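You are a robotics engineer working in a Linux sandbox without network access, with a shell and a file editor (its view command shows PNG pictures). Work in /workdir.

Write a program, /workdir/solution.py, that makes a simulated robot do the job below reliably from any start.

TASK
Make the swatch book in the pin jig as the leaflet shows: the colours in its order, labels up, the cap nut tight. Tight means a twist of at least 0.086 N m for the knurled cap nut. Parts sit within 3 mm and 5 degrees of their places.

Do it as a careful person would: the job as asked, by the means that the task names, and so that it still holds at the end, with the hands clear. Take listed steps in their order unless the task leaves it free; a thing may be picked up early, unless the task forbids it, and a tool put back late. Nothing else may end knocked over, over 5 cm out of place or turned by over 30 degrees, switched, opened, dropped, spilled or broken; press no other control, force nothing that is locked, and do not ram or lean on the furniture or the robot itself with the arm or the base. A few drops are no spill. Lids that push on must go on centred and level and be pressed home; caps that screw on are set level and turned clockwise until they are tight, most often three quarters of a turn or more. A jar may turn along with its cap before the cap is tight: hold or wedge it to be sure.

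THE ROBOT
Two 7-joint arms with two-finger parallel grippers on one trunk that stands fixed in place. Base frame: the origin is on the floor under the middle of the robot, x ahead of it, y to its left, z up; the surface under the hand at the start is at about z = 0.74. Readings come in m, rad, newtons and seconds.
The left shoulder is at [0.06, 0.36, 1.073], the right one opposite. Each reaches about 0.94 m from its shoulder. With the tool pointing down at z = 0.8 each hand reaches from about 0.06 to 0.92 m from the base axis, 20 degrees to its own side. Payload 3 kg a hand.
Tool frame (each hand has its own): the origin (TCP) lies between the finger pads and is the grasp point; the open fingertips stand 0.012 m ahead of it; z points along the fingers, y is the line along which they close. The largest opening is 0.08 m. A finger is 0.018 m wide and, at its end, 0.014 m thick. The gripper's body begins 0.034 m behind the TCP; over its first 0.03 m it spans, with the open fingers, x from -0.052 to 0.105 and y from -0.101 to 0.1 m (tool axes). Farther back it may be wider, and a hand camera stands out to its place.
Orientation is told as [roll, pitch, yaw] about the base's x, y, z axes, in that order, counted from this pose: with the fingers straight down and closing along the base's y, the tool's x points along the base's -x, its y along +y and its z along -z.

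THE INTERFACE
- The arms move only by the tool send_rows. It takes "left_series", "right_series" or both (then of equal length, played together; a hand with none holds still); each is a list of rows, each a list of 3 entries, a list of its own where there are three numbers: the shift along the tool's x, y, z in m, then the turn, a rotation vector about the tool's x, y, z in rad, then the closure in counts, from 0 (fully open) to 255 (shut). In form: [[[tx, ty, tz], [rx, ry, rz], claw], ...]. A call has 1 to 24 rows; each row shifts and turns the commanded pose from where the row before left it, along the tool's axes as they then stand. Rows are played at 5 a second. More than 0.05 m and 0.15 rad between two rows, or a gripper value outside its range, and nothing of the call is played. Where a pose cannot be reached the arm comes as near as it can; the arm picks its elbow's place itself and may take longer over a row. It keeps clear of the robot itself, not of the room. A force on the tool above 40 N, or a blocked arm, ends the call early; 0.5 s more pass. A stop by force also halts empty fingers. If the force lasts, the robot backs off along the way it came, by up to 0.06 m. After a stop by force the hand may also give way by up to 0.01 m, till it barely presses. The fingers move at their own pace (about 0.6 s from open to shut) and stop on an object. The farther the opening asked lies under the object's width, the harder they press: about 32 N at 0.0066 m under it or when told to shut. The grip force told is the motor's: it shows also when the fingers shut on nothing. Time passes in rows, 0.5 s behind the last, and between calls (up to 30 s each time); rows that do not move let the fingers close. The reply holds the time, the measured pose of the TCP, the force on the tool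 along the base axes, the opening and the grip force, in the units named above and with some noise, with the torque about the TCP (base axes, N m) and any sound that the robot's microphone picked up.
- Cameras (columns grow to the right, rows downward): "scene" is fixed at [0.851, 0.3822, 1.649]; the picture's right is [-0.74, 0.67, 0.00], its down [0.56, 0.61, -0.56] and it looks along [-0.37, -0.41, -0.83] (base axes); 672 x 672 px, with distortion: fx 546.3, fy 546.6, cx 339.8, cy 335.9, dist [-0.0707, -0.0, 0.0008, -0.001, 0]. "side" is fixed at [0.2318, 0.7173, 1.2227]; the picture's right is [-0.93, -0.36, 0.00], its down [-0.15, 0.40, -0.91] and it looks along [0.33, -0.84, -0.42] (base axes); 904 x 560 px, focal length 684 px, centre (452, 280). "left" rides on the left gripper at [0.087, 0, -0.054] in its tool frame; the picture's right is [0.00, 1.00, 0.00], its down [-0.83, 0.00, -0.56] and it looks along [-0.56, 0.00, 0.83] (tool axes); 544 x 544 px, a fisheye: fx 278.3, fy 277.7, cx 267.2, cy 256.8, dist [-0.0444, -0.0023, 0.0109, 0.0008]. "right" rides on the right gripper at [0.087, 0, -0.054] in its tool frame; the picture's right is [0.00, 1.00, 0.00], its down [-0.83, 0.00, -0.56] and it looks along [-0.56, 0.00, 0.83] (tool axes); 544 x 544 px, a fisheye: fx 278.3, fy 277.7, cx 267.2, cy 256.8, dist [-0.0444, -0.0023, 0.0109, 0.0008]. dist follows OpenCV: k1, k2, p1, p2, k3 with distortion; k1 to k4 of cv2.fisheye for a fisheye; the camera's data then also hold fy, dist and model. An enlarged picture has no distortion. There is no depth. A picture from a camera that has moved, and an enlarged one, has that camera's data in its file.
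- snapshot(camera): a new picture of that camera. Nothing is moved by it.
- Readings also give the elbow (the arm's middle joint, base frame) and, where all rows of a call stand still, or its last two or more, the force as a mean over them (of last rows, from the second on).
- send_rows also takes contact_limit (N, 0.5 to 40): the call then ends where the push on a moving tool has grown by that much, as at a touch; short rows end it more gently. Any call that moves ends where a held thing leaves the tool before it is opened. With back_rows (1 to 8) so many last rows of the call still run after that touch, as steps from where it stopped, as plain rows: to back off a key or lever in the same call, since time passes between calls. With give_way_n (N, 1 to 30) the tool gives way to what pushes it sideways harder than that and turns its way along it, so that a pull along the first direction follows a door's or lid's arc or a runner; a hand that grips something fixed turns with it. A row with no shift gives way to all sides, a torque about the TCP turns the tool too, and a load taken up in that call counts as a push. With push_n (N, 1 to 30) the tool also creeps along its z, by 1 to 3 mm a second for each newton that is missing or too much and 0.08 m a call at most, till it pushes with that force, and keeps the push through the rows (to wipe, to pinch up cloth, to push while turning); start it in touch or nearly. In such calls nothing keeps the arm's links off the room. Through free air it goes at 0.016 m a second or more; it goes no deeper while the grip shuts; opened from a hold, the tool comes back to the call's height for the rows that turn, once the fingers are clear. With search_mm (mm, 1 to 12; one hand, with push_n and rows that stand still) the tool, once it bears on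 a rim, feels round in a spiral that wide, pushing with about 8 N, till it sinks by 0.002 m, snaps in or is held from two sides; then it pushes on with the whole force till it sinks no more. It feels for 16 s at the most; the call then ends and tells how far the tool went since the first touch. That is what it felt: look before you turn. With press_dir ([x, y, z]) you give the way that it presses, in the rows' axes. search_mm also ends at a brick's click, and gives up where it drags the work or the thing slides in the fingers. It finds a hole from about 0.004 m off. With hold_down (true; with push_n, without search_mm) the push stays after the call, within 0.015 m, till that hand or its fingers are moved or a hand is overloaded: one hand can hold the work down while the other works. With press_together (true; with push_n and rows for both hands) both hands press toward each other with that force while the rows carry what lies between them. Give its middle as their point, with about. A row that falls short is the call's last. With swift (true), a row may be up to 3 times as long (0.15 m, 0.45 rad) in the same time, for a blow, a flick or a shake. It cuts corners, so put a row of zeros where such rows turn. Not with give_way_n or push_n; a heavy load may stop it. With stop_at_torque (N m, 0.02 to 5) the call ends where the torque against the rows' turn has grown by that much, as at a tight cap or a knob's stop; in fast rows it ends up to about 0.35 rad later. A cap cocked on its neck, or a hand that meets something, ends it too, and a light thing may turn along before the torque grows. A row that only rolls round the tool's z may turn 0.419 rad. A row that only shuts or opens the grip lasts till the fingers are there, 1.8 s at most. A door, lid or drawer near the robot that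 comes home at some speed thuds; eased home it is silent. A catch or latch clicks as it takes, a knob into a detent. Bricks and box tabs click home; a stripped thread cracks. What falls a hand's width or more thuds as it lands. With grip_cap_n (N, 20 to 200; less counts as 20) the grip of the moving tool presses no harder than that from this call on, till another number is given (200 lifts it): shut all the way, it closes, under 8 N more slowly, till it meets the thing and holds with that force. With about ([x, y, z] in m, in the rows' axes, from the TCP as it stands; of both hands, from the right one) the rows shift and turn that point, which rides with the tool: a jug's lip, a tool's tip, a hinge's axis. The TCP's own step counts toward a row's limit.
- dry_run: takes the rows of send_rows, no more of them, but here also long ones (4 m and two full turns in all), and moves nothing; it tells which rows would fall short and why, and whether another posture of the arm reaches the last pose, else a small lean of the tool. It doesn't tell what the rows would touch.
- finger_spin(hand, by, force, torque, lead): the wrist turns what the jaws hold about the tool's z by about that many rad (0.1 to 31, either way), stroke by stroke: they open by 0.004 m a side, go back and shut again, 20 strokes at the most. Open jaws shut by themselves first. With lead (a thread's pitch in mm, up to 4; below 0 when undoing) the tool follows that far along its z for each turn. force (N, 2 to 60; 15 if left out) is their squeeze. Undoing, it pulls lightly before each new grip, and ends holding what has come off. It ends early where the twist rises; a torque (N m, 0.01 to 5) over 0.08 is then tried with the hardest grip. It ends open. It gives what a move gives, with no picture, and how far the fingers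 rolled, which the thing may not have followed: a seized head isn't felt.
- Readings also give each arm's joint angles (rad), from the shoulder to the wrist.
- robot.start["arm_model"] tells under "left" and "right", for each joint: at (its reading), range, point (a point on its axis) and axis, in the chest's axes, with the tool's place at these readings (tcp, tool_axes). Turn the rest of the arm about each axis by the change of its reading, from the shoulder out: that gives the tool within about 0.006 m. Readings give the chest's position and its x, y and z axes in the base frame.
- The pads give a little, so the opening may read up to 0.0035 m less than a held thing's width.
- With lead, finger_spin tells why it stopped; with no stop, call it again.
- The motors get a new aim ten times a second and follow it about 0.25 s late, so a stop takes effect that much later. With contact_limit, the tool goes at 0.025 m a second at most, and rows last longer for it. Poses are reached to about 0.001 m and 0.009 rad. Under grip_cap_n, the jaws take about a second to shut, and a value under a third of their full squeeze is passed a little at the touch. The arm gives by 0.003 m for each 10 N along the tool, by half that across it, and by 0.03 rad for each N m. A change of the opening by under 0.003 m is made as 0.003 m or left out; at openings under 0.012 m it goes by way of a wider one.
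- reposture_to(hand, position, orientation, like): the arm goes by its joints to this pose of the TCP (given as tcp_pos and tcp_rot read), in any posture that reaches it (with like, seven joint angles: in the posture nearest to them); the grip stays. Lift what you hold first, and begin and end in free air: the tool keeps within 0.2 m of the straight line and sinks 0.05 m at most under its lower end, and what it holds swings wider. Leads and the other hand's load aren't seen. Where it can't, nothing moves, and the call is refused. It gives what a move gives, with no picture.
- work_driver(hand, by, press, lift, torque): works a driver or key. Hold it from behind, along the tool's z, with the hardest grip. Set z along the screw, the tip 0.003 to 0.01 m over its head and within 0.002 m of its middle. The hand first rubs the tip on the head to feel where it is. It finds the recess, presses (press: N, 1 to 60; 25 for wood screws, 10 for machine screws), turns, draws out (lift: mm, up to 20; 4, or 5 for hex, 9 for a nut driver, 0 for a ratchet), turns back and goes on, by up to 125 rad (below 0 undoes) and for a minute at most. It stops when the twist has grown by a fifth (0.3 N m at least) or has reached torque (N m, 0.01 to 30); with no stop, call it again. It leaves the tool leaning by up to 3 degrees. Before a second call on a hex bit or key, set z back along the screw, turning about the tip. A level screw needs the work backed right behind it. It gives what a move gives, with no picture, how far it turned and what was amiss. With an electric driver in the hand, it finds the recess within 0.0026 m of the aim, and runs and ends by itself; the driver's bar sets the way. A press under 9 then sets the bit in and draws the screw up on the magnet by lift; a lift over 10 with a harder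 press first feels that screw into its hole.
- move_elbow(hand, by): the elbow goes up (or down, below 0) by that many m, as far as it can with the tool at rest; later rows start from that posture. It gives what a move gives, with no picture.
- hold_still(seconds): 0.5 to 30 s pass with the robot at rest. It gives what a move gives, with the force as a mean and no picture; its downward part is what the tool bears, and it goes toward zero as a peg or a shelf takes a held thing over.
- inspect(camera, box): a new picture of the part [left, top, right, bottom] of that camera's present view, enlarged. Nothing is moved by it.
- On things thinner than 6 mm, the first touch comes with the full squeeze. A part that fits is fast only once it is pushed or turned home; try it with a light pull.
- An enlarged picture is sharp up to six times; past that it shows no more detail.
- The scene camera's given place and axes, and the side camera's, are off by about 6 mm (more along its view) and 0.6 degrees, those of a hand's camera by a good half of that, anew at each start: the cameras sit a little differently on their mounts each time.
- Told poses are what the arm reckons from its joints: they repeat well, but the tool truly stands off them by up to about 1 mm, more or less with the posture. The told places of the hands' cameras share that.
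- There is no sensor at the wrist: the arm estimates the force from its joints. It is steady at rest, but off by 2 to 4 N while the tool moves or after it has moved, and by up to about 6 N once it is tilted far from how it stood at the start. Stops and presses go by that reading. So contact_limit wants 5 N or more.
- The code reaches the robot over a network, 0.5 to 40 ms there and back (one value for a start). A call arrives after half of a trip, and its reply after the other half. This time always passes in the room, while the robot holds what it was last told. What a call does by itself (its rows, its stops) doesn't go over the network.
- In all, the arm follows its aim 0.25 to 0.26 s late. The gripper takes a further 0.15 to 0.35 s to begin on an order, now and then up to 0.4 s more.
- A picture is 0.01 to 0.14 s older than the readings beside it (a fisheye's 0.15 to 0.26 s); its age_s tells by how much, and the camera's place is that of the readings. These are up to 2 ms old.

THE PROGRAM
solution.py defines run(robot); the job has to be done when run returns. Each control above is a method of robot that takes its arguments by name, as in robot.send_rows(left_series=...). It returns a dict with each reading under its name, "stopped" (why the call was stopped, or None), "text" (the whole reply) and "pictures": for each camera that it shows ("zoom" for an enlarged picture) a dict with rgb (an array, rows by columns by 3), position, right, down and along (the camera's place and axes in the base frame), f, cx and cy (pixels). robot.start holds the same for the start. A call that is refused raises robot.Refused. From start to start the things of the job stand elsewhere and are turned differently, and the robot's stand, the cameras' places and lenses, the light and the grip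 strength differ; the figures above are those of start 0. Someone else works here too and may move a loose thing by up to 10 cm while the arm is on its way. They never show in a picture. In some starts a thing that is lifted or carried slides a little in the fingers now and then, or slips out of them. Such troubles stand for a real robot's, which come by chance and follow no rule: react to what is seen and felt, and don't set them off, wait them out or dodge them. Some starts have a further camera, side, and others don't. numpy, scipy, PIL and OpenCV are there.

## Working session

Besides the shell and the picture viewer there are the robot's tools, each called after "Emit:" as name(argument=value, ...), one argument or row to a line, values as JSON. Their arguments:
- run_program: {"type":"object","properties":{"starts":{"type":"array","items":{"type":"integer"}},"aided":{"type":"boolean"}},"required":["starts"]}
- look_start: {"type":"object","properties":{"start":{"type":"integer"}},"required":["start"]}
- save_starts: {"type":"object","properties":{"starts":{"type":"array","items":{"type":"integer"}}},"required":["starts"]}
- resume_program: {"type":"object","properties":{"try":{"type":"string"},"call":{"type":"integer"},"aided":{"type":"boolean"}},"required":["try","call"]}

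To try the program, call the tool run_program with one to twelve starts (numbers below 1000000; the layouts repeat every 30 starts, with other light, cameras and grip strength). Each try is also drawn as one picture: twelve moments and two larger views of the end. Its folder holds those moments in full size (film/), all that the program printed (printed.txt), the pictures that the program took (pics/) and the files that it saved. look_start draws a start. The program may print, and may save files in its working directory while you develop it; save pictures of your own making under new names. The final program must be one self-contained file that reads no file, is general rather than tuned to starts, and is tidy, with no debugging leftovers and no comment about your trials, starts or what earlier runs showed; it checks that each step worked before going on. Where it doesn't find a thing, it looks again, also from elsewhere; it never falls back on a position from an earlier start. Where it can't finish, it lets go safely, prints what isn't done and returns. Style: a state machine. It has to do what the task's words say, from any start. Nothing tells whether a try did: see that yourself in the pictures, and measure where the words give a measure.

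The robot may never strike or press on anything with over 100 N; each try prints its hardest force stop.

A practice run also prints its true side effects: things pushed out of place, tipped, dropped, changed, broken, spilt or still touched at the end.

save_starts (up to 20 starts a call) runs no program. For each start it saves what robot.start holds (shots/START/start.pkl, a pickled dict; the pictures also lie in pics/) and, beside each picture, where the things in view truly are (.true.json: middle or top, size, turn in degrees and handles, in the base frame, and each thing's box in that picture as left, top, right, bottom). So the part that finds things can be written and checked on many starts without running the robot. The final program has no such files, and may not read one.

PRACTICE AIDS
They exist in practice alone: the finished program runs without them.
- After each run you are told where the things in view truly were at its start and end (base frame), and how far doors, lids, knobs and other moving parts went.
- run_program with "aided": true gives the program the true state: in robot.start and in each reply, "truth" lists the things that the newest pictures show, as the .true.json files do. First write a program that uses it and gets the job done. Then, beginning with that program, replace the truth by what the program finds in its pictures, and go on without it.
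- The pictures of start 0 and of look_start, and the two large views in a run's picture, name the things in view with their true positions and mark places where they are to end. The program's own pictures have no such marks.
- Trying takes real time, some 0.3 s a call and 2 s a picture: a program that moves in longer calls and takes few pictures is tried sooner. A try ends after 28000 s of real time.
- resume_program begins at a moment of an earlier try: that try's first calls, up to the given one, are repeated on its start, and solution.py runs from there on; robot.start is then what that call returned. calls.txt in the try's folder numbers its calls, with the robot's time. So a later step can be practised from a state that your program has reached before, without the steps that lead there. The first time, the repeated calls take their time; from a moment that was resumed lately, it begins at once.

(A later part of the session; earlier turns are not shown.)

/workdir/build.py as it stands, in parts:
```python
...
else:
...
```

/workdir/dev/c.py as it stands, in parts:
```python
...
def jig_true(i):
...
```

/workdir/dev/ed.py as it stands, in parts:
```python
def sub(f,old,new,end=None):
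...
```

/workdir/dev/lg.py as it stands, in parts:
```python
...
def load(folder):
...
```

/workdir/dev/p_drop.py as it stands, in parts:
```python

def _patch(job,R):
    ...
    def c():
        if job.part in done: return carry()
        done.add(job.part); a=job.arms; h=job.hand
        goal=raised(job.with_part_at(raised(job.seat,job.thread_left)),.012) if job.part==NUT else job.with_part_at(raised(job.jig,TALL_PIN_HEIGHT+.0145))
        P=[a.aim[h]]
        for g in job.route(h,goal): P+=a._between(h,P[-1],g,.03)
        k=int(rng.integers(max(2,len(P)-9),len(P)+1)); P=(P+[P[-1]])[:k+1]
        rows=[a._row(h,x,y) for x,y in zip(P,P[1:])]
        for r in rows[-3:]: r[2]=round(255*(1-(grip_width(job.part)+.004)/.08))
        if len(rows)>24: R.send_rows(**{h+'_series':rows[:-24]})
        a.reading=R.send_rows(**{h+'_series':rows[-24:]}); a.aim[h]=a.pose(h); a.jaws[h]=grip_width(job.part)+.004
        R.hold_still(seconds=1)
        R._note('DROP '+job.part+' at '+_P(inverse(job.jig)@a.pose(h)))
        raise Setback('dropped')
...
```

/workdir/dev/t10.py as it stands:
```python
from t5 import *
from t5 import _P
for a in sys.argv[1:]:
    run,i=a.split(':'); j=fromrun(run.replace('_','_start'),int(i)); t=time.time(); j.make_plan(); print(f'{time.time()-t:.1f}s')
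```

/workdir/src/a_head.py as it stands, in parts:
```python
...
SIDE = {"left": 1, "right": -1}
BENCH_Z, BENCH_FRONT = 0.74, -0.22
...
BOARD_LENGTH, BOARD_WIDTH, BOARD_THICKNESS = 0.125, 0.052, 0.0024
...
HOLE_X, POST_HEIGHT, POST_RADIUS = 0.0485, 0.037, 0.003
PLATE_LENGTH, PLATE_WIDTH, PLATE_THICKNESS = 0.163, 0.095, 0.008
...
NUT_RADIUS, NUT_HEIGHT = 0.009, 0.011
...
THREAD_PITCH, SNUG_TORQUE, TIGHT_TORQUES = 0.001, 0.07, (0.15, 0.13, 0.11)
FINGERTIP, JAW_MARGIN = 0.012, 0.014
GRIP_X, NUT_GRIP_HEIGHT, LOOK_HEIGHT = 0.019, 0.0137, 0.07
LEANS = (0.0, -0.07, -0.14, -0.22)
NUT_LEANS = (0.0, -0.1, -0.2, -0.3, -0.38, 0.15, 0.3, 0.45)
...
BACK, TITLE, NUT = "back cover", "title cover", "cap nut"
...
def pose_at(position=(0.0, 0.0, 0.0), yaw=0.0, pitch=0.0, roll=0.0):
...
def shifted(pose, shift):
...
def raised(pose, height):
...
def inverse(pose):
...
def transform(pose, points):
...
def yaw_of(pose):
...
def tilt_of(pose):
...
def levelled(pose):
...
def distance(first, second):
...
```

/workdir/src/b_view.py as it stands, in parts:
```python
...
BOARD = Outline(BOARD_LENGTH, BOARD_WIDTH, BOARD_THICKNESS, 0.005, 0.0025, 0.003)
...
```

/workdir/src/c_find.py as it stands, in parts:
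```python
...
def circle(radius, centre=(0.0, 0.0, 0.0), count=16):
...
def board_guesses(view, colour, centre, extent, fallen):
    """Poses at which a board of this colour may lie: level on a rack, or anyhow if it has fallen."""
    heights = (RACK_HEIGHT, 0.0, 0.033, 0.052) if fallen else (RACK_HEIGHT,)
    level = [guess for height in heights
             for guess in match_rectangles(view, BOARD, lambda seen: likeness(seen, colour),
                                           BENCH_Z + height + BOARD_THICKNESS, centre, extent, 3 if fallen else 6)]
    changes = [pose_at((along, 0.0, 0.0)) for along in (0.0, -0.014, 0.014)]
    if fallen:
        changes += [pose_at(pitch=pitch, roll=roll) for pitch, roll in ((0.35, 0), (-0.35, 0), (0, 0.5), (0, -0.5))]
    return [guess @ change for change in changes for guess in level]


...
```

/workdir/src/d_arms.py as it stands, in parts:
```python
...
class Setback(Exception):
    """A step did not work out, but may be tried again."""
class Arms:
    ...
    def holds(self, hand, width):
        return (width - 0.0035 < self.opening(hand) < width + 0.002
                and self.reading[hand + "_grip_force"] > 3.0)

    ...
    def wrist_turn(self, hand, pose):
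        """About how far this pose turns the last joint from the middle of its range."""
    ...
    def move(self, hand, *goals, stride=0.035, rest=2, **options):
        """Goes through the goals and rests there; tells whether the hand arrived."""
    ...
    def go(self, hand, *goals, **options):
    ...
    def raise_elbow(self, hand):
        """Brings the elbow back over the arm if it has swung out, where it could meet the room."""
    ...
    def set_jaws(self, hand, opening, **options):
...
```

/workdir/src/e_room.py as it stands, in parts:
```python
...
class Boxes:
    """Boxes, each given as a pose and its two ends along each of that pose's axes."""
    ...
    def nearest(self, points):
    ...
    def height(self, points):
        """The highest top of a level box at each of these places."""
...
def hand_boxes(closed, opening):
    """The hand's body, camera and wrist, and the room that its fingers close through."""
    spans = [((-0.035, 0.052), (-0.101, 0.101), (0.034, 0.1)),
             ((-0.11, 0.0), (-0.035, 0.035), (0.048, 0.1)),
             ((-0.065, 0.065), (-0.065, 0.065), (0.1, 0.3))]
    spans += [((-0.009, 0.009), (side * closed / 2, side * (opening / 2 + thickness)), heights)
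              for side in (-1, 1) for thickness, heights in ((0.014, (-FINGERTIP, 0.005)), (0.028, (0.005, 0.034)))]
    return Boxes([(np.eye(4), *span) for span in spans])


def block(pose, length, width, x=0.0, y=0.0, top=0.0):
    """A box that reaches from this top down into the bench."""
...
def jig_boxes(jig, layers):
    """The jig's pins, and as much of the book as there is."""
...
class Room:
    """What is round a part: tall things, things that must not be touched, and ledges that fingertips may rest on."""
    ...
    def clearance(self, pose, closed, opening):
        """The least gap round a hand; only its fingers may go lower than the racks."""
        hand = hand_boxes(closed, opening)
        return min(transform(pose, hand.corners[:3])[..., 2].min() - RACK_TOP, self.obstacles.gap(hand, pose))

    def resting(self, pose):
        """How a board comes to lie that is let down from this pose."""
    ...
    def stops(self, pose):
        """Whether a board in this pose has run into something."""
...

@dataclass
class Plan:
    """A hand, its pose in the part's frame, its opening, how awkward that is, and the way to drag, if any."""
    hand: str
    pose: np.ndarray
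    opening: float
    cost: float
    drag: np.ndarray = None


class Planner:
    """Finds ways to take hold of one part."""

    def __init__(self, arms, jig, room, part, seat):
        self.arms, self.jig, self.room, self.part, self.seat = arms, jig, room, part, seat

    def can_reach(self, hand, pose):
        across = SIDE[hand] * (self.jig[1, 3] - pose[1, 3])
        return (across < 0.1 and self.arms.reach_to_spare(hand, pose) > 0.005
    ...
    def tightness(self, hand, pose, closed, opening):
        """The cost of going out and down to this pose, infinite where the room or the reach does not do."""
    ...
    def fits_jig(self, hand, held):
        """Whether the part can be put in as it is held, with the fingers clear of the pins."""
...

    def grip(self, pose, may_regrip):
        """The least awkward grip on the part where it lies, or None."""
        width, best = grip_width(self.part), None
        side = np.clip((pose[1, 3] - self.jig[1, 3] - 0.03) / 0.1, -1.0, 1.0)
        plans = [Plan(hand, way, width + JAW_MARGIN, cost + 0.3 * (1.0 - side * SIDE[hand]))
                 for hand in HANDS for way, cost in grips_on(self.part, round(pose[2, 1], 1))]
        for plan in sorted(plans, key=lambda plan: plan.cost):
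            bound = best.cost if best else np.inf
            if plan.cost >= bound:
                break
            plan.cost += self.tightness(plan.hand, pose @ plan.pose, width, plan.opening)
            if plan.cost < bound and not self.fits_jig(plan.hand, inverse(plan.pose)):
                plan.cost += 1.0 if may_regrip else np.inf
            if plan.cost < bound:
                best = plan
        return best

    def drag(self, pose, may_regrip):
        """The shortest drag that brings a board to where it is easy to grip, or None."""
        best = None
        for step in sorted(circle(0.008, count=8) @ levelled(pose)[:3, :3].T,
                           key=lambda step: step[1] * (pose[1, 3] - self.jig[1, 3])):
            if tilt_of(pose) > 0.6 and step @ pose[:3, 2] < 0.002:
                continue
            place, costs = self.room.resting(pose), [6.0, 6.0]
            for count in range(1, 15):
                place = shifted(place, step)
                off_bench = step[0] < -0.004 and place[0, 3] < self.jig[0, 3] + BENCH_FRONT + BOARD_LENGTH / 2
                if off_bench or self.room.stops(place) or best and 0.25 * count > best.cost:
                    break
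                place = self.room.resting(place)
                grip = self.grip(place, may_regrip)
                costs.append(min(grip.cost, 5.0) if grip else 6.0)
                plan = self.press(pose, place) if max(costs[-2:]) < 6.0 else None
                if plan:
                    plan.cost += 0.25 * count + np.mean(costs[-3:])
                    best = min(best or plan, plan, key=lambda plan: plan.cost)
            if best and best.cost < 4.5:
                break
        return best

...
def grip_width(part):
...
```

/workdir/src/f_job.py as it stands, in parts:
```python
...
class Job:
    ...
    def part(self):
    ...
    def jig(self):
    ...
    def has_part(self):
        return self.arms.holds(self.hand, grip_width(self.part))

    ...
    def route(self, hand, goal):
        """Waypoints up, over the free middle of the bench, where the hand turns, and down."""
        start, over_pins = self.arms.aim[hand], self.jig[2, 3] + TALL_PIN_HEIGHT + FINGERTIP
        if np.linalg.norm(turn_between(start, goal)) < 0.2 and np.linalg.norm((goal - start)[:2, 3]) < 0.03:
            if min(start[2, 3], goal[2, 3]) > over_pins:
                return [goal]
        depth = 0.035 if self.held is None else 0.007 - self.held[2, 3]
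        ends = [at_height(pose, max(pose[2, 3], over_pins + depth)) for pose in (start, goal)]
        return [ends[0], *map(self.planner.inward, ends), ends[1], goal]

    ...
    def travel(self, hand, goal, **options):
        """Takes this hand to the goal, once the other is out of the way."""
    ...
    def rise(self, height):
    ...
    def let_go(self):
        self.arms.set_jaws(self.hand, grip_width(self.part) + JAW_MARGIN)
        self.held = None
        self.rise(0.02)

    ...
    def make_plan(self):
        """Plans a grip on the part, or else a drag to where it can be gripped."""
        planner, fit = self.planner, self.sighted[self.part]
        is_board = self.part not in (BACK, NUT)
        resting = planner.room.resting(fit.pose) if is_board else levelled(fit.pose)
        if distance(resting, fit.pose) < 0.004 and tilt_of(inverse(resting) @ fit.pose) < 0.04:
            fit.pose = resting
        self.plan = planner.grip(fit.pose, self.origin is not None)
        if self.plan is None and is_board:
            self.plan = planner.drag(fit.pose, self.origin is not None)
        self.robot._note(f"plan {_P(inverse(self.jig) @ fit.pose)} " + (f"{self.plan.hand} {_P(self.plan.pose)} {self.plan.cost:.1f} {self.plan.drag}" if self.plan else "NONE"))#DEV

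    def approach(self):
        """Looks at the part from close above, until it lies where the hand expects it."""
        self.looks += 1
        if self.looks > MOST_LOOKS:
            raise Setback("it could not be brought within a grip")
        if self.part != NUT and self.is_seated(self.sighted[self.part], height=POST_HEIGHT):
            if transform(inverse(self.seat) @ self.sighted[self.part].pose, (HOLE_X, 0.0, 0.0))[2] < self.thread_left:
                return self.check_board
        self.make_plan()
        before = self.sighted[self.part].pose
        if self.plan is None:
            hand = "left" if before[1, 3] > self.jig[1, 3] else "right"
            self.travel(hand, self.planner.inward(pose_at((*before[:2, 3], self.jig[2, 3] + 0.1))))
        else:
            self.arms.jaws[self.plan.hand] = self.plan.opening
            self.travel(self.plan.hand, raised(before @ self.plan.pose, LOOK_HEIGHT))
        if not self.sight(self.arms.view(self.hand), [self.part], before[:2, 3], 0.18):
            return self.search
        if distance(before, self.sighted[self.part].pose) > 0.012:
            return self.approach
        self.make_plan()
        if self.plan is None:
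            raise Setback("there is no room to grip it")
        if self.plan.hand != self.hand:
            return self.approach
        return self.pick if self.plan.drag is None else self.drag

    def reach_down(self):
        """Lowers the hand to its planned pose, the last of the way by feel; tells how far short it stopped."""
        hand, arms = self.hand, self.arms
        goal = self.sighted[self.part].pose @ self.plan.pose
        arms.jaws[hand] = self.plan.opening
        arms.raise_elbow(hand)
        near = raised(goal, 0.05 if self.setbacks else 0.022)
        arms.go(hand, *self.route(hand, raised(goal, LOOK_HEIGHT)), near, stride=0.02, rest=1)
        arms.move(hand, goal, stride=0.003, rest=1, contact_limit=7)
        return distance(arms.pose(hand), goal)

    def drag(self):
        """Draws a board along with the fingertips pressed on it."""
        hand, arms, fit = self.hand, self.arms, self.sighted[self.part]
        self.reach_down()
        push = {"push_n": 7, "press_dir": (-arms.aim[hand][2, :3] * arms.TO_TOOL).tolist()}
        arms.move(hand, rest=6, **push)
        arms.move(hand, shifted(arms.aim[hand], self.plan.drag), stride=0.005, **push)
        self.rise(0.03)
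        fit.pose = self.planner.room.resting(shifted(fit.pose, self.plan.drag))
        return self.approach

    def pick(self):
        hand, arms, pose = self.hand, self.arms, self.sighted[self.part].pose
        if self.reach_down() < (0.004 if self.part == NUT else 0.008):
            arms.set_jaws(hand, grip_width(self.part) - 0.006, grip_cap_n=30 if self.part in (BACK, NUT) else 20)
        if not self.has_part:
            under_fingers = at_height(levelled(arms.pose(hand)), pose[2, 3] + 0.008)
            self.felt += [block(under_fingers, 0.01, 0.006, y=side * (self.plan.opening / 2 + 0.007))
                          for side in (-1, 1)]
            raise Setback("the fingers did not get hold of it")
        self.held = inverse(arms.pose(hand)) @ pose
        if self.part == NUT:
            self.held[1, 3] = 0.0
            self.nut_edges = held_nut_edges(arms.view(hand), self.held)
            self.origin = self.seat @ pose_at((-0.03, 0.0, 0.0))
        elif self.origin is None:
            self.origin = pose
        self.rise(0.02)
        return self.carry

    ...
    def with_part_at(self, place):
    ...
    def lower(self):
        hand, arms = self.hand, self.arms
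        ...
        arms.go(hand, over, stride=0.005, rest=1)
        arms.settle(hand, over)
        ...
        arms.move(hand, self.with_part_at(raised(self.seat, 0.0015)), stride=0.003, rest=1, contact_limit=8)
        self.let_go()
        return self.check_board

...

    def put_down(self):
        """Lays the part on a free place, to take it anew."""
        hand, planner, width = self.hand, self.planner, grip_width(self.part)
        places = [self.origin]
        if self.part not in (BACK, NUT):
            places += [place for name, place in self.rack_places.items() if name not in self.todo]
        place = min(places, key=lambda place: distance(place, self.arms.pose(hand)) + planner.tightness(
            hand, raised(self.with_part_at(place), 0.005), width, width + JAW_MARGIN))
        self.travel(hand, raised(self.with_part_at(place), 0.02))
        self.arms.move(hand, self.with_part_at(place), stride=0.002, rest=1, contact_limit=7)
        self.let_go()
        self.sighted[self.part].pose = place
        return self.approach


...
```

```bash
cd /workdir && python - <<'E'
import sys; sys.path.insert(0,'dev'); from ed import sub
sub('e','''    spans = [((-0.035, 0.052), (-0.101, 0.101), (0.034, 0.1)),
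''','''    spans = [((-0.023, 0.023), (-0.101, 0.101), (0.034, 0.1)),
             ((-0.035, 0.052), (-0.101, 0.101), (0.054, 0.1)),
''')
sub('e','hand.corners[:3]','hand.corners[:4]')
s=open('src/e_room.py').read()
s=s[:s.index('@dataclass\nclass Plan')]+'''@dataclass
class Plan:
    """A hand's pose in the part's frame, its opening, and how awkward that is.

    A grip tells the width that the fingers close on, a shove the way that they then go.
    """
    hand: str
    pose: np.ndarray
    opening: float
    cost: float
    width: float = 0.0
    way: np.ndarray = None
    on_top: bool = False


'''+s[s.index('class Planner'):s.index('    def grip(self')]+'''    def grip(self, pose, may_regrip):
        """The least awkward grip on the part where it lies, or None."""
        side, best = np.clip((pose[1, 3] - self.jig[1, 3] - 0.03) / 0.1, -1.0, 1.0), None
        plans = [Plan(hand, grip, opening_for(width), cost + 0.3 * (1.0 - side * SIDE[hand]), width)
                 for hand in HANDS for grip, width, cost in grips_on(self.part, round(pose[2, 1], 1))]
        for plan in sorted(plans, key=lambda plan: plan.cost):
            bound = best.cost if best else np.inf
            if plan.cost >= bound:
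                break
            plan.cost += self.tightness(plan.hand, pose @ plan.pose, plan.width, plan.opening)
            if plan.cost < bound and not self.fits_jig(plan.hand, inverse(plan.pose)):
                plan.cost += 1.0 if may_regrip else np.inf
            if plan.cost < bound:
                best = plan
        return best

    def shove(self, pose, may_regrip):
        """The shortest shove that brings a board to where it is easy to grip, or None."""
        best = None
        for step in sorted(circle(0.008, count=8) @ levelled(pose)[:3, :3].T,
                           key=lambda step: step[1] * (pose[1, 3] - self.jig[1, 3]) - 0.08 * step[0]):
            place, costs = self.room.resting(pose), [6.0, 6.0]
            for count in range(1, 17):
                place = shifted(place, step)
                off_bench = step[0] < -0.004 and place[0, 3] < self.jig[0, 3] + BENCH_FRONT + BOARD_LENGTH / 2
                if off_bench or self.room.stops(place) or best and 0.25 * count > best.cost:
                    break
                place = self.room.resting(place)
                grip = self.grip(place, may_regrip)
                costs.append(min(grip.cost, 5.0) if grip else 6.0)
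                for plan in self.stances(pose, place) if max(costs[-2:]) < 6.0 else ():
                    plan.cost += 0.25 * count + np.mean(costs[-3:])
                    best = min(best or plan, plan, key=lambda plan: plan.cost)
            if best and best.cost < 4.5:
                break
        return best

    def stances(self, start, end):
        """The ways to shove a board from one pose to another: with the fingertips on it, or behind an edge."""
        way = (end - start)[:3, 3] * (1, 1, 0)
        back = -np.round(way @ levelled(start)[:3, :3] / np.linalg.norm(way))
        # On the bench a board clings as much as to the fingertips, and follows them only in part.
        clinging = 3.0 * (transform(start, BOARD.points)[:, 2].min() < BENCH_Z + 0.006)
        spots = []
        for aside in (0.0, -0.008, 0.008, -0.015, 0.015):
            spots.append((transform(start, (0.0, aside, 0.003)), True, clinging + 20.0 * abs(aside)))
            if np.abs(back).sum() == 1:
                edge = back * (BOARD_LENGTH / 2, BOARD_WIDTH / 2, 0.0) + aside * back[[1, 0, 2]] - (0.0, 0.0, 0.003)
                spots.append((transform(start, edge) + levelled(start)[:3, :3] @ (back * (0.026, 0.013, 0.0)),
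                              False, 100.0 * abs(aside)))
        for (spot, on_top, cost), hand, turn, lean in itertools.product(spots, HANDS, (-np.pi / 2, np.pi / 2),
                                                                        (0.0, -0.2, 0.3, 0.5)):
            opening = 0.05 if on_top and max(tilt_of(start), tilt_of(end)) < 0.03 else 0.016
            pose = pose_at(spot, yaw_of(start) + turn, lean) @ pose_at((0.0, 0.0, FINGERTIP + 0.01 * abs(lean)))
            cost += 8.0 * abs(lean) + 0.1 * abs(self.arms.wrist_turn(hand, pose))
            shift = (end - start)[:3, 3] if on_top else way
            cost += max(self.tightness(hand, shifted(pose, share * shift), opening, opening) for share in (0, 0.5, 1))
            if cost < np.inf:
                yield Plan(hand, inverse(start) @ pose, opening, cost, way=way, on_top=on_top)


def opening_for(width):
    return max(width + 0.014, 0.02)


@lru_cache(maxsize=None)
def grips_on(part, side_slope):
    """Hand poses, the widths that they close on, and their costs.

    The nut is taken by its rim, the back cover by its post, and a board across its long edges or,
    if it stands on one of them, by its faces.
    """
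    if part == NUT:
        return [(pose_at((0.0, 0.0, 0.005 + 0.008 * abs(lean)), turn, lean) @ pose_at((0.0, 0.0, 0.0085)),
                 2 * NUT_RADIUS, 0.1 * abs(turn) + 3.0 * abs(lean))
                for turn in np.radians(np.arange(-180, 180, 15)) for lean in NUT_LEANS]
    if part == BACK:
        return [(pose_at((HOLE_X, 0.0, 0.03), turn, lean) @ pose_at((-0.002, 0.0, 0.0)),
                 2 * POST_RADIUS, 0.5 * abs(turn) + 3.0 * abs(lean))
                for turn in np.radians(np.arange(-90, 91, 15)) for lean in LEANS]
    up, xs = np.sign(side_slope), np.clip(np.arange(-6, 7) * GRIP_X / 2, -0.053, 0.053)
    if abs(side_slope) > 0.65:
        return [(pose_at((x, up * (BOARD_WIDTH / 2 - 0.003), -BOARD_THICKNESS / 2), roll=up * (roll - np.pi / 2))
                 @ pose_at((0.0, 0.0, z), pitch=lean), BOARD_THICKNESS, 15.0 * abs(x) + 100.0 * z + 3.0 * (roll - lean))
                for x in xs for z in (0.0, 0.007) for lean in LEANS for roll in (0.0, 0.25, 0.5)]
    return [(pose_at(roll=-up * roll) @ pose_at((x, 0.0, z - roll * BOARD_WIDTH / 2), pitch=lean), BOARD_WIDTH,
             15.0 * abs(GRIP_X - x) + 100.0 * (z - 0.005) + 3.0 * abs(lean) + 2.0 * roll)
            for x in xs for z in (0.005, 0.007) for lean in (*LEANS, 0.1, 0.2)
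            for roll in (0.0, 0.1, 0.2, 0.3) if roll <= abs(side_slope)]
'''
open('src/e_room.py','w').write(s)
sub('a','FINGERTIP, JAW_MARGIN = 0.012, 0.014\nGRIP_X,','FINGERTIP, GRIP_X,'); sub('a','LOOK_HEIGHT = 0.019,','LOOK_HEIGHT = 0.012, 0.019,')
sub('d','return (width - 0.0035 <','return (max(width - 0.0035, 0.0008) <')
sub('f','self.arms.holds(self.hand, grip_width(self.part))','self.arms.holds(self.hand, self.plan.width)')
sub('f','self.arms.set_jaws(self.hand, grip_width(self.part) + JAW_MARGIN)','self.arms.set_jaws(self.hand, self.plan.opening if self.plan else opening_for(BOARD_WIDTH))')
sub('f','or else a drag to','or else a shove to')
sub('f','''        if self.plan is None and is_board:
            self.plan = planner.drag(''','''        if self.plan is None and is_board and tilt_of(fit.pose) < 0.7:
            self.plan = planner.shove(''')
sub('f','{self.plan.drag}','{self.plan.way}')
sub('f','return self.pick if self.plan.drag is None else self.drag','return self.pick if self.plan.way is None else self.shove')
sub('f','    def reach_down(self):','''    def reach_down(self):
        """Lowers the hand to its planned pose, the last of the way by feel; tells whether it got there."""
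        hand, arms = self.hand, self.arms
        goal = self.sighted[self.part].pose @ self.plan.pose
        arms.jaws[hand] = self.plan.opening
        arms.raise_elbow(hand)
        near = raised(goal, 0.05 if self.setbacks else 0.022)
        arms.go(hand, *self.route(hand, raised(goal, LOOK_HEIGHT)), near, stride=0.02, rest=1)
        arms.move(hand, goal, stride=0.003, rest=1, contact_limit=7)
        return distance(arms.pose(hand), goal) < (0.004 if self.part == NUT else 0.008)

    def missed(self):
        """Notes that something is in the fingers' way here."""
        under_fingers = raised(levelled(self.arms.pose(self.hand)), -0.002)
        self.felt += [block(under_fingers, 0.004, 0.004, y=side * (self.plan.opening / 2 + 0.007)) for side in (-1, 1)]
        return Setback("the fingers did not get at it")

    def shove(self):
        hand, arms, plan, fit = self.hand, self.arms, self.plan, self.sighted[self.part]
        if not self.reach_down():
            raise self.missed()
        feel = {"contact_limit": 10}
        if plan.on_top:
            feel = {"push_n": 7, "press_dir": (-arms.aim[hand][2, :3] * arms.TO_TOOL).tolist()}
            arms.move(hand, rest=6, **feel)
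        arms.move(hand, shifted(arms.aim[hand], plan.way), stride=0.005, **feel)
        self.rise(0.03)
        fit.pose = self.planner.room.resting(shifted(fit.pose, plan.way))
        return self.approach

    def pick(self):
        hand, arms, pose = self.hand, self.arms, self.sighted[self.part].pose
        if self.reach_down():
            arms.set_jaws(hand, max(self.plan.width - 0.006, 0.0), grip_cap_n=30 if self.part in (BACK, NUT) else 20)
        if not self.has_part:
            raise self.missed()
''','        self.held = inverse(arms.pose(hand)) @ pose')
sub('f','    def put_down(self):','''    def put_down(self):
        """Lays the part on a free place, to take it anew; one that hangs aslant is left to tip over flat."""
        hand, planner, roll = self.hand, self.planner, 0.8 * np.arcsin(np.clip(self.held[2, 1], -1.0, 1.0))
        hinge = pose_at((0.0, -np.sign(roll) * BOARD_WIDTH / 2, 0.0))
        aslant = hinge @ pose_at(roll=roll) @ inverse(hinge)
        places = [self.origin]
        if self.part not in (BACK, NUT):
            places += [place for name, place in self.rack_places.items() if name not in self.todo]
        place = min(places, key=lambda place: distance(place, self.arms.pose(hand)) + planner.tightness(
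            hand, raised(self.with_part_at(place @ aslant), 0.005), self.plan.width, self.plan.opening))
        self.travel(hand, raised(self.with_part_at(place @ aslant), 0.02))
        self.arms.move(hand, self.with_part_at(place @ aslant), stride=0.002, rest=1, contact_limit=7)
''','''        self.let_go()
        self.sighted[self.part].pose = place''')
sub('f','''        self.held = inverse(arms.pose(hand)) @ pose
''','''        self.held = inverse(arms.pose(hand)) @ pose
        if self.plan.width == BOARD_THICKNESS:
            self.held = pose_at((self.held[0, 3], 0.0, -np.hypot(*self.held[1:3, 3])),
                                roll=np.copysign(np.pi / 2, self.held[2, 1]))
''')
sub('f','''depth = 0.035 if self.held is None else 0.007 - self.held[2, 3]''','''depth = 0.035 if self.held is None else 0.007 - self.held[2, 3] + abs(self.held[2, 1]) * BOARD_WIDTH / 2''')
sub('c','''        changes += [pose_at(pitch=pitch, roll=roll) for pitch, roll in ((0.35, 0), (-0.35, 0), (0, 0.5), (0, -0.5))]''','''        changes += [pose_at(pitch=0.35), pose_at(pitch=-0.35), *(pose_at(roll=roll) for roll in (0.5, -0.5, 1.1, -1.1))]''')
s=open('dev/p_drop.py').read().replace('grip_width(job.part)','job.plan.width'); open('dev/p_drop.py','w').write(s)
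s=open('dev/t5.py').read().replace('g.drag','g.way'); open('dev/t5.py','w').write(s)
s=open('dev/dr.py').read().replace("'drag'","'shove'"); open('dev/dr.py','w').write(s)
E
cat dev/ed.py; python dev/t10.py 022_60:112 022_67:205 022_67:280 022_67:444 022_67:455 022_67:675 022_67:691 022_68:112 022_68:348 022_72:118 022_72:154 020_59:283 020_59:290 | tr '\n' ' ' | sed 's/s plan/s\nplan/g' | tr -s ' '
```

```text
def sub(f,old,new,end=None):
    import glob
    f=glob.glob('src/'+f+'*')[0]; s=open(f).read()
    assert s.count(old)==1,(old,s.count(old))
    if end is not None:
        i=s.index(old); j=s.index(end,i); s=s[:i]+new+s[j:]
    else: s=s.replace(old,new)
    open(f,'w').write(s)
plan [-21,61,0][-10,-1,-6] right [89,-2,8][1,-10,90] 7.2 [-0.127 0.015 -0. ] 8.7s
plan [8,-76,1][-16,0,-2] left [-88,-3,9][0,16,-90] 5.8 [ 0.128 -0.005 -0. ] 6.0s
plan [4,65,-1][-10,0,-1] left [-88,-2,9][0,10,-90] 5.2 [ 0.056 -0.002 -0. ] 13.5s
plan [11,-82,3][-14,2,1] left [88,-3,9][2,14,-90] 5.3 [-0.088 -0.001 0. ] 13.1s
plan [52,-82,-6][0,0,-3] right [-89,0,9][0,0,90] 4.2 [ 0.096 -0.005 -0. ] 3.6s
plan [13,115,4][21,0,-2] left [89,4,8][0,-21,-90] 6.0 [-0.112 0.005 0. ] 12.1s
plan [51,74,3][16,0,-1] right [-88,3,9][0,16,90] 3.6 [ 0.072 -0.001 -0. ] 3.3s
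plan [-47,-72,2][-18,0,-2] left [-88,-4,8][0,18,-90] 7.6 [ 0.128 -0.003 -0. ] 15.9s
plan [4,-48,11][69,2,-3] right [0,30,1][-76,0,0] 2.5 None 0.2s
plan [-40,-75,1][-16,0,0] left [-88,-3,9][0,16,-90] 7.3 [ 0.112 -0. 0. ] 14.3s
plan [-97,-78,-6][0,0,4] NONE 0.2s
plan [33,-59,5][23,-1,0] right [-88,-3,8][1,23,90] 4.6 [ 0.104 -0.001 -0. ] 6.8s
plan [63,-61,-1][11,0,-2] right [-89,-6,9][0,11,90] 3.7 [ 0.072 -0.003 -0. ] 2.9s 
```

```bash
cd /workdir && cat dev/truth.py | head -30; cat > dev/t12.py <<'E'
from c import *
for i in range(30):
    T={}
    for f in glob.glob(f'shots/{i}/**/*.true.json',recursive=True):
        d=json.load(open(f)); d=d if isinstance(d,list) else d.get('things',d)
        for t in d:
            if t['name'] in('cover rest','leaflet'): T[t['name']]=t
    print(i,*[(n[:4],np.int32((np.array(t['centre'][:2])-jig_true(i))*1000).tolist(),round(t['yaw'])) for n,t in sorted(T.items())],end='; ')
print(T)
E
python dev/t12.py | tr -d "'"
```

```text
import json,pickle,glob,numpy as np
def truth(i):
    th={}
    for f in glob.glob(f'/workdir/shots/{i%30}/pics/*.true.json'):
        for t in json.load(open(f))['things']:
            th[(t['name'],tuple(t.get('centre',t.get('top',[0]))))]=t
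    return list(th.values())
NAMES=['grey','brown','pink','purple','blue','teal','green','yellow','orange','red','white']
def named(i):
    T=truth(i); B=[t for t in T if t['name']=='sample board']; out={}
    for t in T:
        if t['name']=='title cover': out['title']=t
        if t['name']=='back cover': out['back']=t
        if 'nut' in t['name']: out['nut']=t
    B.append(out['title']); B.sort(key=lambda t:-t['centre'][1])
    for grp,near,far in((B[:6],['orange','grey','teal'],['white','purple','yellow']),(B[6:],['blue','red','brown'],['title','green','pink'])):
        g=sorted(grp,key=lambda t:t['centre'][0])
        for h,n in((g[:3],near),(g[3:],far)):
            for t,k in zip(sorted(h,key=lambda t:-t['centre'][1]),n): out[k]=t
    return out
0; 1; 2; 3; 4; 5; 6; 7; 8; 9; 10; 11 (cove, [-145, 0], -90); 12; 13; 14; 15 (cove, [-144, 0], -90); 16 (cove, [-144, 0], -90); 17; 18; 19; 20; 21 (cove, [-145, 0], -90); 22; 23; 24; 25; 26; 27; 28; 29; {}
```

```bash
cd /workdir && python - <<'E'
import sys; sys.path.insert(0,'dev'); from ed import sub
sub('e','0.25 * count + np.mean(costs[-3:])','0.25 * count + 0.4 * np.mean(costs[-3:])')
sub('e','best.cost < 4.5','best.cost < 3.5')
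sub('e','''        self.ground = Boxes([*things, *ledges])
''','''        self.tall, self.ground = Boxes(tall), Boxes([*things, *ledges])
''')
sub('e','''        return np.max(self.ground.height(points) - points[:, 2]) > 0.002 + 0.005 * tilt_of(pose)''','''        step_up = np.max(self.ground.height(points) - points[:, 2])
        return step_up > 0.002 + 0.005 * tilt_of(pose) or self.tall.nearest(points) < 0.01''')
sub('f','''        room = Room(self.tall.values(), [*boards, *jig_boxes(self.jig, self.layers)],
                    [block(self.jig, PLATE_LENGTH, PLATE_WIDTH), *rails, *self.felt])''','''        plate, cover_rest = block(self.jig, PLATE_LENGTH, PLATE_WIDTH), block(self.jig, *COVER_REST)
        room = Room(self.tall.values(), [*boards, *jig_boxes(self.jig, self.layers)],
                    [plate, cover_rest, *rails, *self.felt])''')
sub('a','BED_HEIGHT = 0.010\n','BED_HEIGHT = 0.010\nCOVER_REST = (0.062, 0.092, -0.145, 0.0, 0.006)     # length, width, x, y and top in the jig\'s frame\n')
E
python dev/t10.py 022_60:112 022_67:205 022_67:280 022_67:444 022_67:455 022_67:675 022_67:691 022_68:112 022_72:118 020_59:283 020_59:290 | tr '\n' ' ' | sed 's/s plan/s\nplan/g' | tr -s ' '; python build.py +dev/p_drop.py
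```

```text
plan [-21,61,0][-10,-1,-6] right [89,-2,8][1,-10,90] 5.6 [-0.127 0.015 -0. ] 9.4s
plan [8,-76,1][-16,0,-2] left [-88,-3,9][0,16,-90] 4.7 [ 0.104 -0.004 -0. ] 4.2s
plan [4,65,-1][-10,0,-1] left [-88,-2,9][0,10,-90] 3.1 [ 0.056 -0.002 -0. ] 6.5s
plan [11,-82,3][-14,2,1] left [88,-3,9][2,14,-90] 3.7 [-0.072 -0.001 0. ] 14.8s
plan [52,-82,-6][0,0,-3] right [-89,0,9][0,0,90] 3.0 [ 0.064 -0.003 -0. ] 0.9s
plan [13,115,4][21,0,-2] left [-88,-4,8][0,-21,-90] 4.1 [ 0.048 -0.002 -0. ] 6.8s
plan [51,74,3][16,0,-1] right [-88,3,9][0,16,90] 2.3 [ 0.04 -0.001 -0. ] 1.3s
plan [-47,-72,2][-18,0,-2] right [0,-19,14][0,-18,90] 6.4 [-0.041 -0.039 0. ] 10.1s
plan [-40,-75,1][-16,0,0] left [-88,-3,9][0,16,-90] 5.0 [ 0.112 -0. 0. ] 8.1s
plan [33,-59,5][23,-1,0] right [-88,-3,8][1,23,90] 3.8 [ 0.056 -0. -0. ] 4.7s
plan [63,-61,-1][11,0,-2] right [-89,-6,9][0,11,90] 2.8 [ 0.024 -0.001 -0. ] 0.7s 
```

Emit:
run_program(
  starts=[60,68,72,70],
  aided=true,
)

```text
start 60: the program crashed; ended at 1 s after 2 calls; force stops 0; side effects: none; picture: runs/025_start60/film.png
truly, at the start (base frame, m): back cover middle [0.51, -0.211, 0.775], turned 39.0 degrees; sample board middle [0.514, 0.159, 0.755], turned -87.0 degrees; sample board middle [0.54, -0.417, 0.755], turned -87.0 degrees; sample board middle [0.696, -0.409, 0.755], turned -89.0 degrees; sample board middle [0.67, 0.167, 0.755], turned -86.0 degrees; sample board middle [0.532, -0.253, 0.755], turned -88.0 degrees; sample board middle [0.518, 0.077, 0.755], turned -88.0 degrees; sample board middle [0.692, -0.328, 0.755], turned -86.0 degrees; sample board middle [0.674, 0.085, 0.755], turned -88.0 degrees; sample board middle [0.51, 0.241, 0.755], turned -87.0 degrees; sample board middle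 [0.536, -0.335, 0.755], turned -87.0 degrees; sample board middle [0.665, 0.249, 0.755], turned -88.0 degrees; title cover middle [0.688, -0.246, 0.755], turned -87.0 degrees; knurled cap nut middle [0.44, -0.324, 0.746], turned 71.0 degrees; stitcher flywheel middle [0.59, -0.588, 1.195], turned to -0.0 degrees (shut 0.0, open 360.0); stitcher driver middle [0.484, -0.686, 1.034], slid to -0.0 (shut 0.0, open 0.028)
truly, at the end (base frame, m): back cover middle [0.51, -0.211, 0.775], turned 39.0 degrees; sample board middle [0.514, 0.159, 0.755], turned -87.0 degrees; sample board middle [0.54, -0.417, 0.755], turned -87.0 degrees; sample board middle [0.696, -0.409, 0.755], turned -89.0 degrees; sample board middle [0.67, 0.167, 0.755], turned -86.0 degrees; sample board middle [0.532, -0.253, 0.755], turned -88.0 degrees; sample board middle [0.518, 0.077, 0.755], turned -88.0 degrees; sample board middle [0.692, -0.328, 0.755], turned -86.0 degrees; sample board middle [0.674, 0.085, 0.755], turned -88.0 degrees; sample board middle [0.51, 0.241, 0.755], turned -87.0 degrees; sample board middle [0.536, -0.335, 0.755], turned -87.0 degrees; sample board middle [0.665, 0.249, 0.755], turned -88.0 degrees; title cover middle [0.688, -0.246, 0.755], turned -87.0 degrees; knurled cap nut middle [0.44, -0.324, 0.746], turned 71.0 degrees; stitcher flywheel middle [0.59, -0.588, 1.195], turned to -0.0 degrees (shut 0.0, open 360.0); stitcher driver middle [0.484, -0.686, 1.034], slid to -0.0 (shut 0.0, open 0.028)
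truly, parts that move: stitcher flywheel turns from 0 (shut) to 360 (open) degrees: -0 at the start, -0 to -0 on the way, -0 at the end; stitcher driver slides from 0 (shut) to 28 (open) mm: -0 at the start, -0 to -0 on the way, -0 at the end
Traceback (most recent call last):
  File "solution.py", line 1525, in run
    job.run()
    ~~~~~~~^^
  File "solution.py", line 1012, in run
    state = state()
  File "solution.py", line 1514, in g
    try: return f()
                ~^^
  File "solution.py", line 1178, in calibrate_cameras
    self.travel(hand, self.jigs[hand] @ pose_at((0.0, 0.0, 0.1 + 0.01 * self.setbacks), yaw, -0.1))
    ~~~~~~~~~~~^^^^^^^^^^^^^^^^^^^^^^^^^^^^^^^^^^^^^^^^^^^^^^^^^^^^^^^^^^^^^^^^^^^^^^^^^^^^^^^^^^^^
  File "solution.py", line 1082, in travel
    self.park("right" if hand == "left" else "left")
    ~~~~~~~~~^^^^^^^^^^^^^^^^^^^^^^^^^^^^^^^^^^^^^^^
  File "solution.py", line 1077, in park
    self.arms.go(hand, *self.route(hand, goal), stride=0.045, rest=0)
                        ~~~~~~~~~~^^^^^^^^^^^^
  File "solution.py", line 1070, in route
    return [ends[0], *map(self.planner.inward, ends), ends[1], goal]
                          ^^^^^^^^^^^^
  File "solution.py", line 1051, in planner
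    room = Room(self.tall.values(), [*boards, *jig_boxes(self.jig, self.layers)],
  File "solution.py", line 807, in __init__
    self.tall, self.ground = Boxes(tall), Boxes([*things, *ledges])
                             ~~~~~^^^^^^
  File "solution.py", line 746, in __init__
    self.axes = np.hstack([pose[:3, :3] for pose, *_ in boxes])
                ~~~~~~~~~^^^^^^^^^^^^^^^^^^^^^^^^^^^^^^^^^^^^^^
ValueError: need at least one array to concatenate

start 68: the program crashed; ended at 1 s after 2 calls; force stops 0; side effects: none; picture: runs/025_start68/film.png
truly, at the start (base frame, m): back cover middle [0.514, 0.214, 0.776], turned -94.0 degrees; sample board middle [0.449, 0.169, 0.755], turned -87.0 degrees; sample board middle [0.451, -0.356, 0.755], turned -93.0 degrees; sample board middle [0.607, -0.367, 0.755], turned -95.0 degrees; sample board middle [0.605, 0.177, 0.755], turned -86.0 degrees; sample board middle [0.463, -0.192, 0.755], turned -94.0 degrees; sample board middle [0.453, 0.087, 0.755], turned -88.0 degrees; sample board middle [0.613, -0.286, 0.755], turned -93.0 degrees; sample board middle [0.609, 0.095, 0.755], turned -88.0 degrees; sample board middle [0.445, 0.251, 0.755], turned -87.0 degrees; sample board middle [0.457, -0.274, 0.755], turned -94.0 degrees; sample board middle [0.6, 0.259, 0.755], turned -88.0 degrees; title cover middle [0.619, -0.204, 0.755], turned -94.0 degrees; knurled cap nut middle [0.458, -0.449, 0.746], turned 109.0 degrees; punched section middle [0.569, 0.38, 0.829], turned -90.0 degrees; punched section middle [0.631, 0.38, 0.829], turned -90.0 degrees
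truly, at the end (base frame, m): back cover middle [0.514, 0.214, 0.776], turned -94.0 degrees; sample board middle [0.449, 0.169, 0.755], turned -87.0 degrees; sample board middle [0.451, -0.356, 0.755], turned -93.0 degrees; sample board middle [0.607, -0.367, 0.755], turned -95.0 degrees; sample board middle [0.605, 0.177, 0.755], turned -86.0 degrees; sample board middle [0.463, -0.192, 0.755], turned -94.0 degrees; sample board middle [0.453, 0.087, 0.755], turned -88.0 degrees; sample board middle [0.613, -0.286, 0.755], turned -93.0 degrees; sample board middle [0.609, 0.095, 0.755], turned -88.0 degrees; sample board middle [0.445, 0.251, 0.755], turned -87.0 degrees; sample board middle [0.457, -0.274, 0.755], turned -94.0 degrees; sample board middle [0.6, 0.259, 0.755], turned -88.0 degrees; title cover middle [0.619, -0.204, 0.755], turned -94.0 degrees; knurled cap nut middle [0.458, -0.449, 0.746], turned 109.0 degrees; punched section middle [0.569, 0.38, 0.829], turned -90.0 degrees; punched section middle [0.631, 0.38, 0.829], turned -90.0 degrees
Traceback (most recent call last):
  File "solution.py", line 1525, in run
    job.run()
    ~~~~~~~^^
  File "solution.py", line 1012, in run
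    state = state()
  File "solution.py", line 1514, in g
    try: return f()
                ~^^
  File "solution.py", line 1178, in calibrate_cameras
    self.travel(hand, self.jigs[hand] @ pose_at((0.0, 0.0, 0.1 + 0.01 * self.setbacks), yaw, -0.1))
    ~~~~~~~~~~~^^^^^^^^^^^^^^^^^^^^^^^^^^^^^^^^^^^^^^^^^^^^^^^^^^^^^^^^^^^^^^^^^^^^^^^^^^^^^^^^^^^^
  File "solution.py", line 1082, in travel
    self.park("right" if hand == "left" else "left")
    ~~~~~~~~~^^^^^^^^^^^^^^^^^^^^^^^^^^^^^^^^^^^^^^^
  File "solution.py", line 1077, in park
    self.arms.go(hand, *self.route(hand, goal), stride=0.045, rest=0)
                        ~~~~~~~~~~^^^^^^^^^^^^
  File "solution.py", line 1070, in route
    return [ends[0], *map(self.planner.inward, ends), ends[1], goal]
                          ^^^^^^^^^^^^
  File "solution.py", line 1051, in planner
    room = Room(self.tall.values(), [*boards, *jig_boxes(self.jig, self.layers)],
  File "solution.py", line 807, in __init__
    self.tall, self.ground = Boxes(tall), Boxes([*things, *ledges])
                             ~~~~~^^^^^^
  File "solution.py", line 746, in __init__
    self.axes = np.hstack([pose[:3, :3] for pose, *_ in boxes])
                ~~~~~~~~~^^^^^^^^^^^^^^^^^^^^^^^^^^^^^^^^^^^^^^
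ValueError: need at least one array to concatenate

start 72: the program crashed; ended at 1 s after 2 calls; force stops 0; side effects: none; picture: runs/025_start72/film.png
truly, at the start (base frame, m): back cover middle [0.418, 0.112, 0.776], turned -1.0 degrees; sample board middle [0.402, 0.111, 0.755], turned -89.0 degrees; sample board middle [0.404, -0.419, 0.755], turned -89.0 degrees; sample board middle [0.56, -0.418, 0.755], turned -91.0 degrees; sample board middle [0.558, 0.115, 0.755], turned -88.0 degrees; sample board middle [0.403, -0.255, 0.755], turned -90.0 degrees; sample board middle [0.404, 0.029, 0.755], turned -89.0 degrees; sample board middle [0.559, -0.336, 0.755], turned -88.0 degrees; sample board middle [0.56, 0.033, 0.755], turned -90.0 degrees; sample board middle [0.4, 0.193, 0.755], turned -88.0 degrees; sample board middle [0.403, -0.337, 0.755], turned -89.0 degrees; sample board middle [0.556, 0.197, 0.755], turned -90.0 degrees; title cover middle [0.559, -0.254, 0.755], turned -90.0 degrees; knurled cap nut middle [0.639, -0.476, 0.746], turned 46.0 degrees; punched section middle [0.581, 0.33, 0.829], turned -90.0 degrees; punched section middle [0.519, 0.33, 0.829], turned -90.0 degrees
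truly, at the end (base frame, m): back cover middle [0.418, 0.112, 0.776], turned -1.0 degrees; sample board middle [0.402, 0.111, 0.755], turned -89.0 degrees; sample board middle [0.404, -0.419, 0.755], turned -89.0 degrees; sample board middle [0.56, -0.418, 0.755], turned -91.0 degrees; sample board middle [0.558, 0.115, 0.755], turned -88.0 degrees; sample board middle [0.403, -0.255, 0.755], turned -90.0 degrees; sample board middle [0.404, 0.029, 0.755], turned -89.0 degrees; sample board middle [0.559, -0.336, 0.755], turned -88.0 degrees; sample board middle [0.56, 0.033, 0.755], turned -90.0 degrees; sample board middle [0.4, 0.193, 0.755], turned -88.0 degrees; sample board middle [0.403, -0.337, 0.755], turned -89.0 degrees; sample board middle [0.556, 0.197, 0.755], turned -90.0 degrees; title cover middle [0.559, -0.254, 0.755], turned -90.0 degrees; knurled cap nut middle [0.639, -0.476, 0.746], turned 46.0 degrees; punched section middle [0.581, 0.33, 0.829], turned -90.0 degrees; punched section middle [0.519, 0.33, 0.829], turned -90.0 degrees
Traceback (most recent call last):
  File "solution.py", line 1525, in run
    job.run()
    ~~~~~~~^^
  File "solution.py", line 1012, in run
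    state = state()
  File "solution.py", line 1514, in g
    try: return f()
                ~^^
  File "solution.py", line 1178, in calibrate_cameras
    self.travel(hand, self.jigs[hand] @ pose_at((0.0, 0.0, 0.1 + 0.01 * self.setbacks), yaw, -0.1))
    ~~~~~~~~~~~^^^^^^^^^^^^^^^^^^^^^^^^^^^^^^^^^^^^^^^^^^^^^^^^^^^^^^^^^^^^^^^^^^^^^^^^^^^^^^^^^^^^
  File "solution.py", line 1082, in travel
    self.park("right" if hand == "left" else "left")
    ~~~~~~~~~^^^^^^^^^^^^^^^^^^^^^^^^^^^^^^^^^^^^^^^
  File "solution.py", line 1077, in park
    self.arms.go(hand, *self.route(hand, goal), stride=0.045, rest=0)
                        ~~~~~~~~~~^^^^^^^^^^^^
  File "solution.py", line 1070, in route
    return [ends[0], *map(self.planner.inward, ends), ends[1], goal]
                          ^^^^^^^^^^^^
  File "solution.py", line 1051, in planner
    room = Room(self.tall.values(), [*boards, *jig_boxes(self.jig, self.layers)],
  File "solution.py", line 807, in __init__
    self.tall, self.ground = Boxes(tall), Boxes([*things, *ledges])
                             ~~~~~^^^^^^
  File "solution.py", line 746, in __init__
    self.axes = np.hstack([pose[:3, :3] for pose, *_ in boxes])
                ~~~~~~~~~^^^^^^^^^^^^^^^^^^^^^^^^^^^^^^^^^^^^^^
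ValueError: need at least one array to concatenate

start 70: the program crashed; ended at 1 s after 2 calls; force stops 0; side effects: none; picture: runs/025_start70/film.png
truly, at the start (base frame, m): back cover middle [0.632, 0.016, 0.776], turned 27.0 degrees; sample board middle [0.476, 0.142, 0.755], turned -96.0 degrees; sample board middle [0.458, -0.337, 0.755], turned -95.0 degrees; sample board middle [0.614, -0.352, 0.755], turned -97.0 degrees; sample board middle [0.631, 0.127, 0.755], turned -95.0 degrees; sample board middle [0.475, -0.174, 0.755], turned -96.0 degrees; sample board middle [0.468, 0.06, 0.755], turned -96.0 degrees; sample board middle [0.622, -0.271, 0.755], turned -95.0 degrees; sample board middle [0.623, 0.045, 0.755], turned -97.0 degrees; sample board middle [0.483, 0.224, 0.755], turned -95.0 degrees; sample board middle [0.467, -0.255, 0.755], turned -95.0 degrees; sample board middle [0.639, 0.209, 0.755], turned -97.0 degrees; title cover middle [0.63, -0.189, 0.755], turned -96.0 degrees; knurled cap nut middle [0.519, -0.437, 0.746], turned 118.0 degrees; back board middle [0.507, 0.38, 0.829], turned -90.0 degrees; punched section middle [0.569, 0.38, 0.829], turned -90.0 degrees
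truly, at the end (base frame, m): back cover middle [0.632, 0.016, 0.776], turned 27.0 degrees; sample board middle [0.476, 0.142, 0.755], turned -96.0 degrees; sample board middle [0.458, -0.337, 0.755], turned -95.0 degrees; sample board middle [0.614, -0.352, 0.755], turned -97.0 degrees; sample board middle [0.631, 0.127, 0.755], turned -95.0 degrees; sample board middle [0.475, -0.174, 0.755], turned -96.0 degrees; sample board middle [0.468, 0.06, 0.755], turned -96.0 degrees; sample board middle [0.622, -0.271, 0.755], turned -95.0 degrees; sample board middle [0.623, 0.045, 0.755], turned -97.0 degrees; sample board middle [0.483, 0.224, 0.755], turned -95.0 degrees; sample board middle [0.467, -0.255, 0.755], turned -95.0 degrees; sample board middle [0.639, 0.209, 0.755], turned -97.0 degrees; title cover middle [0.63, -0.189, 0.755], turned -96.0 degrees; knurled cap nut middle [0.519, -0.437, 0.746], turned 118.0 degrees; back board middle [0.507, 0.38, 0.829], turned -90.0 degrees; punched section middle [0.569, 0.38, 0.829], turned -90.0 degrees
Traceback (most recent call last):
  File "solution.py", line 1525, in run
    job.run()
    ~~~~~~~^^
  File "solution.py", line 1012, in run
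    state = state()
  File "solution.py", line 1514, in g
    try: return f()
                ~^^
  File "solution.py", line 1178, in calibrate_cameras
    self.travel(hand, self.jigs[hand] @ pose_at((0.0, 0.0, 0.1 + 0.01 * self.setbacks), yaw, -0.1))
    ~~~~~~~~~~~^^^^^^^^^^^^^^^^^^^^^^^^^^^^^^^^^^^^^^^^^^^^^^^^^^^^^^^^^^^^^^^^^^^^^^^^^^^^^^^^^^^^
  File "solution.py", line 1082, in travel
    self.park("right" if hand == "left" else "left")
    ~~~~~~~~~^^^^^^^^^^^^^^^^^^^^^^^^^^^^^^^^^^^^^^^
  File "solution.py", line 1077, in park
    self.arms.go(hand, *self.route(hand, goal), stride=0.045, rest=0)
                        ~~~~~~~~~~^^^^^^^^^^^^
  File "solution.py", line 1070, in route
    return [ends[0], *map(self.planner.inward, ends), ends[1], goal]
                          ^^^^^^^^^^^^
  File "solution.py", line 1051, in planner
    room = Room(self.tall.values(), [*boards, *jig_boxes(self.jig, self.layers)],
  File "solution.py", line 807, in __init__
    self.tall, self.ground = Boxes(tall), Boxes([*things, *ledges])
                             ~~~~~^^^^^^
  File "solution.py", line 746, in __init__
    self.axes = np.hstack([pose[:3, :3] for pose, *_ in boxes])
                ~~~~~~~~~^^^^^^^^^^^^^^^^^^^^^^^^^^^^^^^^^^^^^^
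ValueError: need at least one array to concatenate
```

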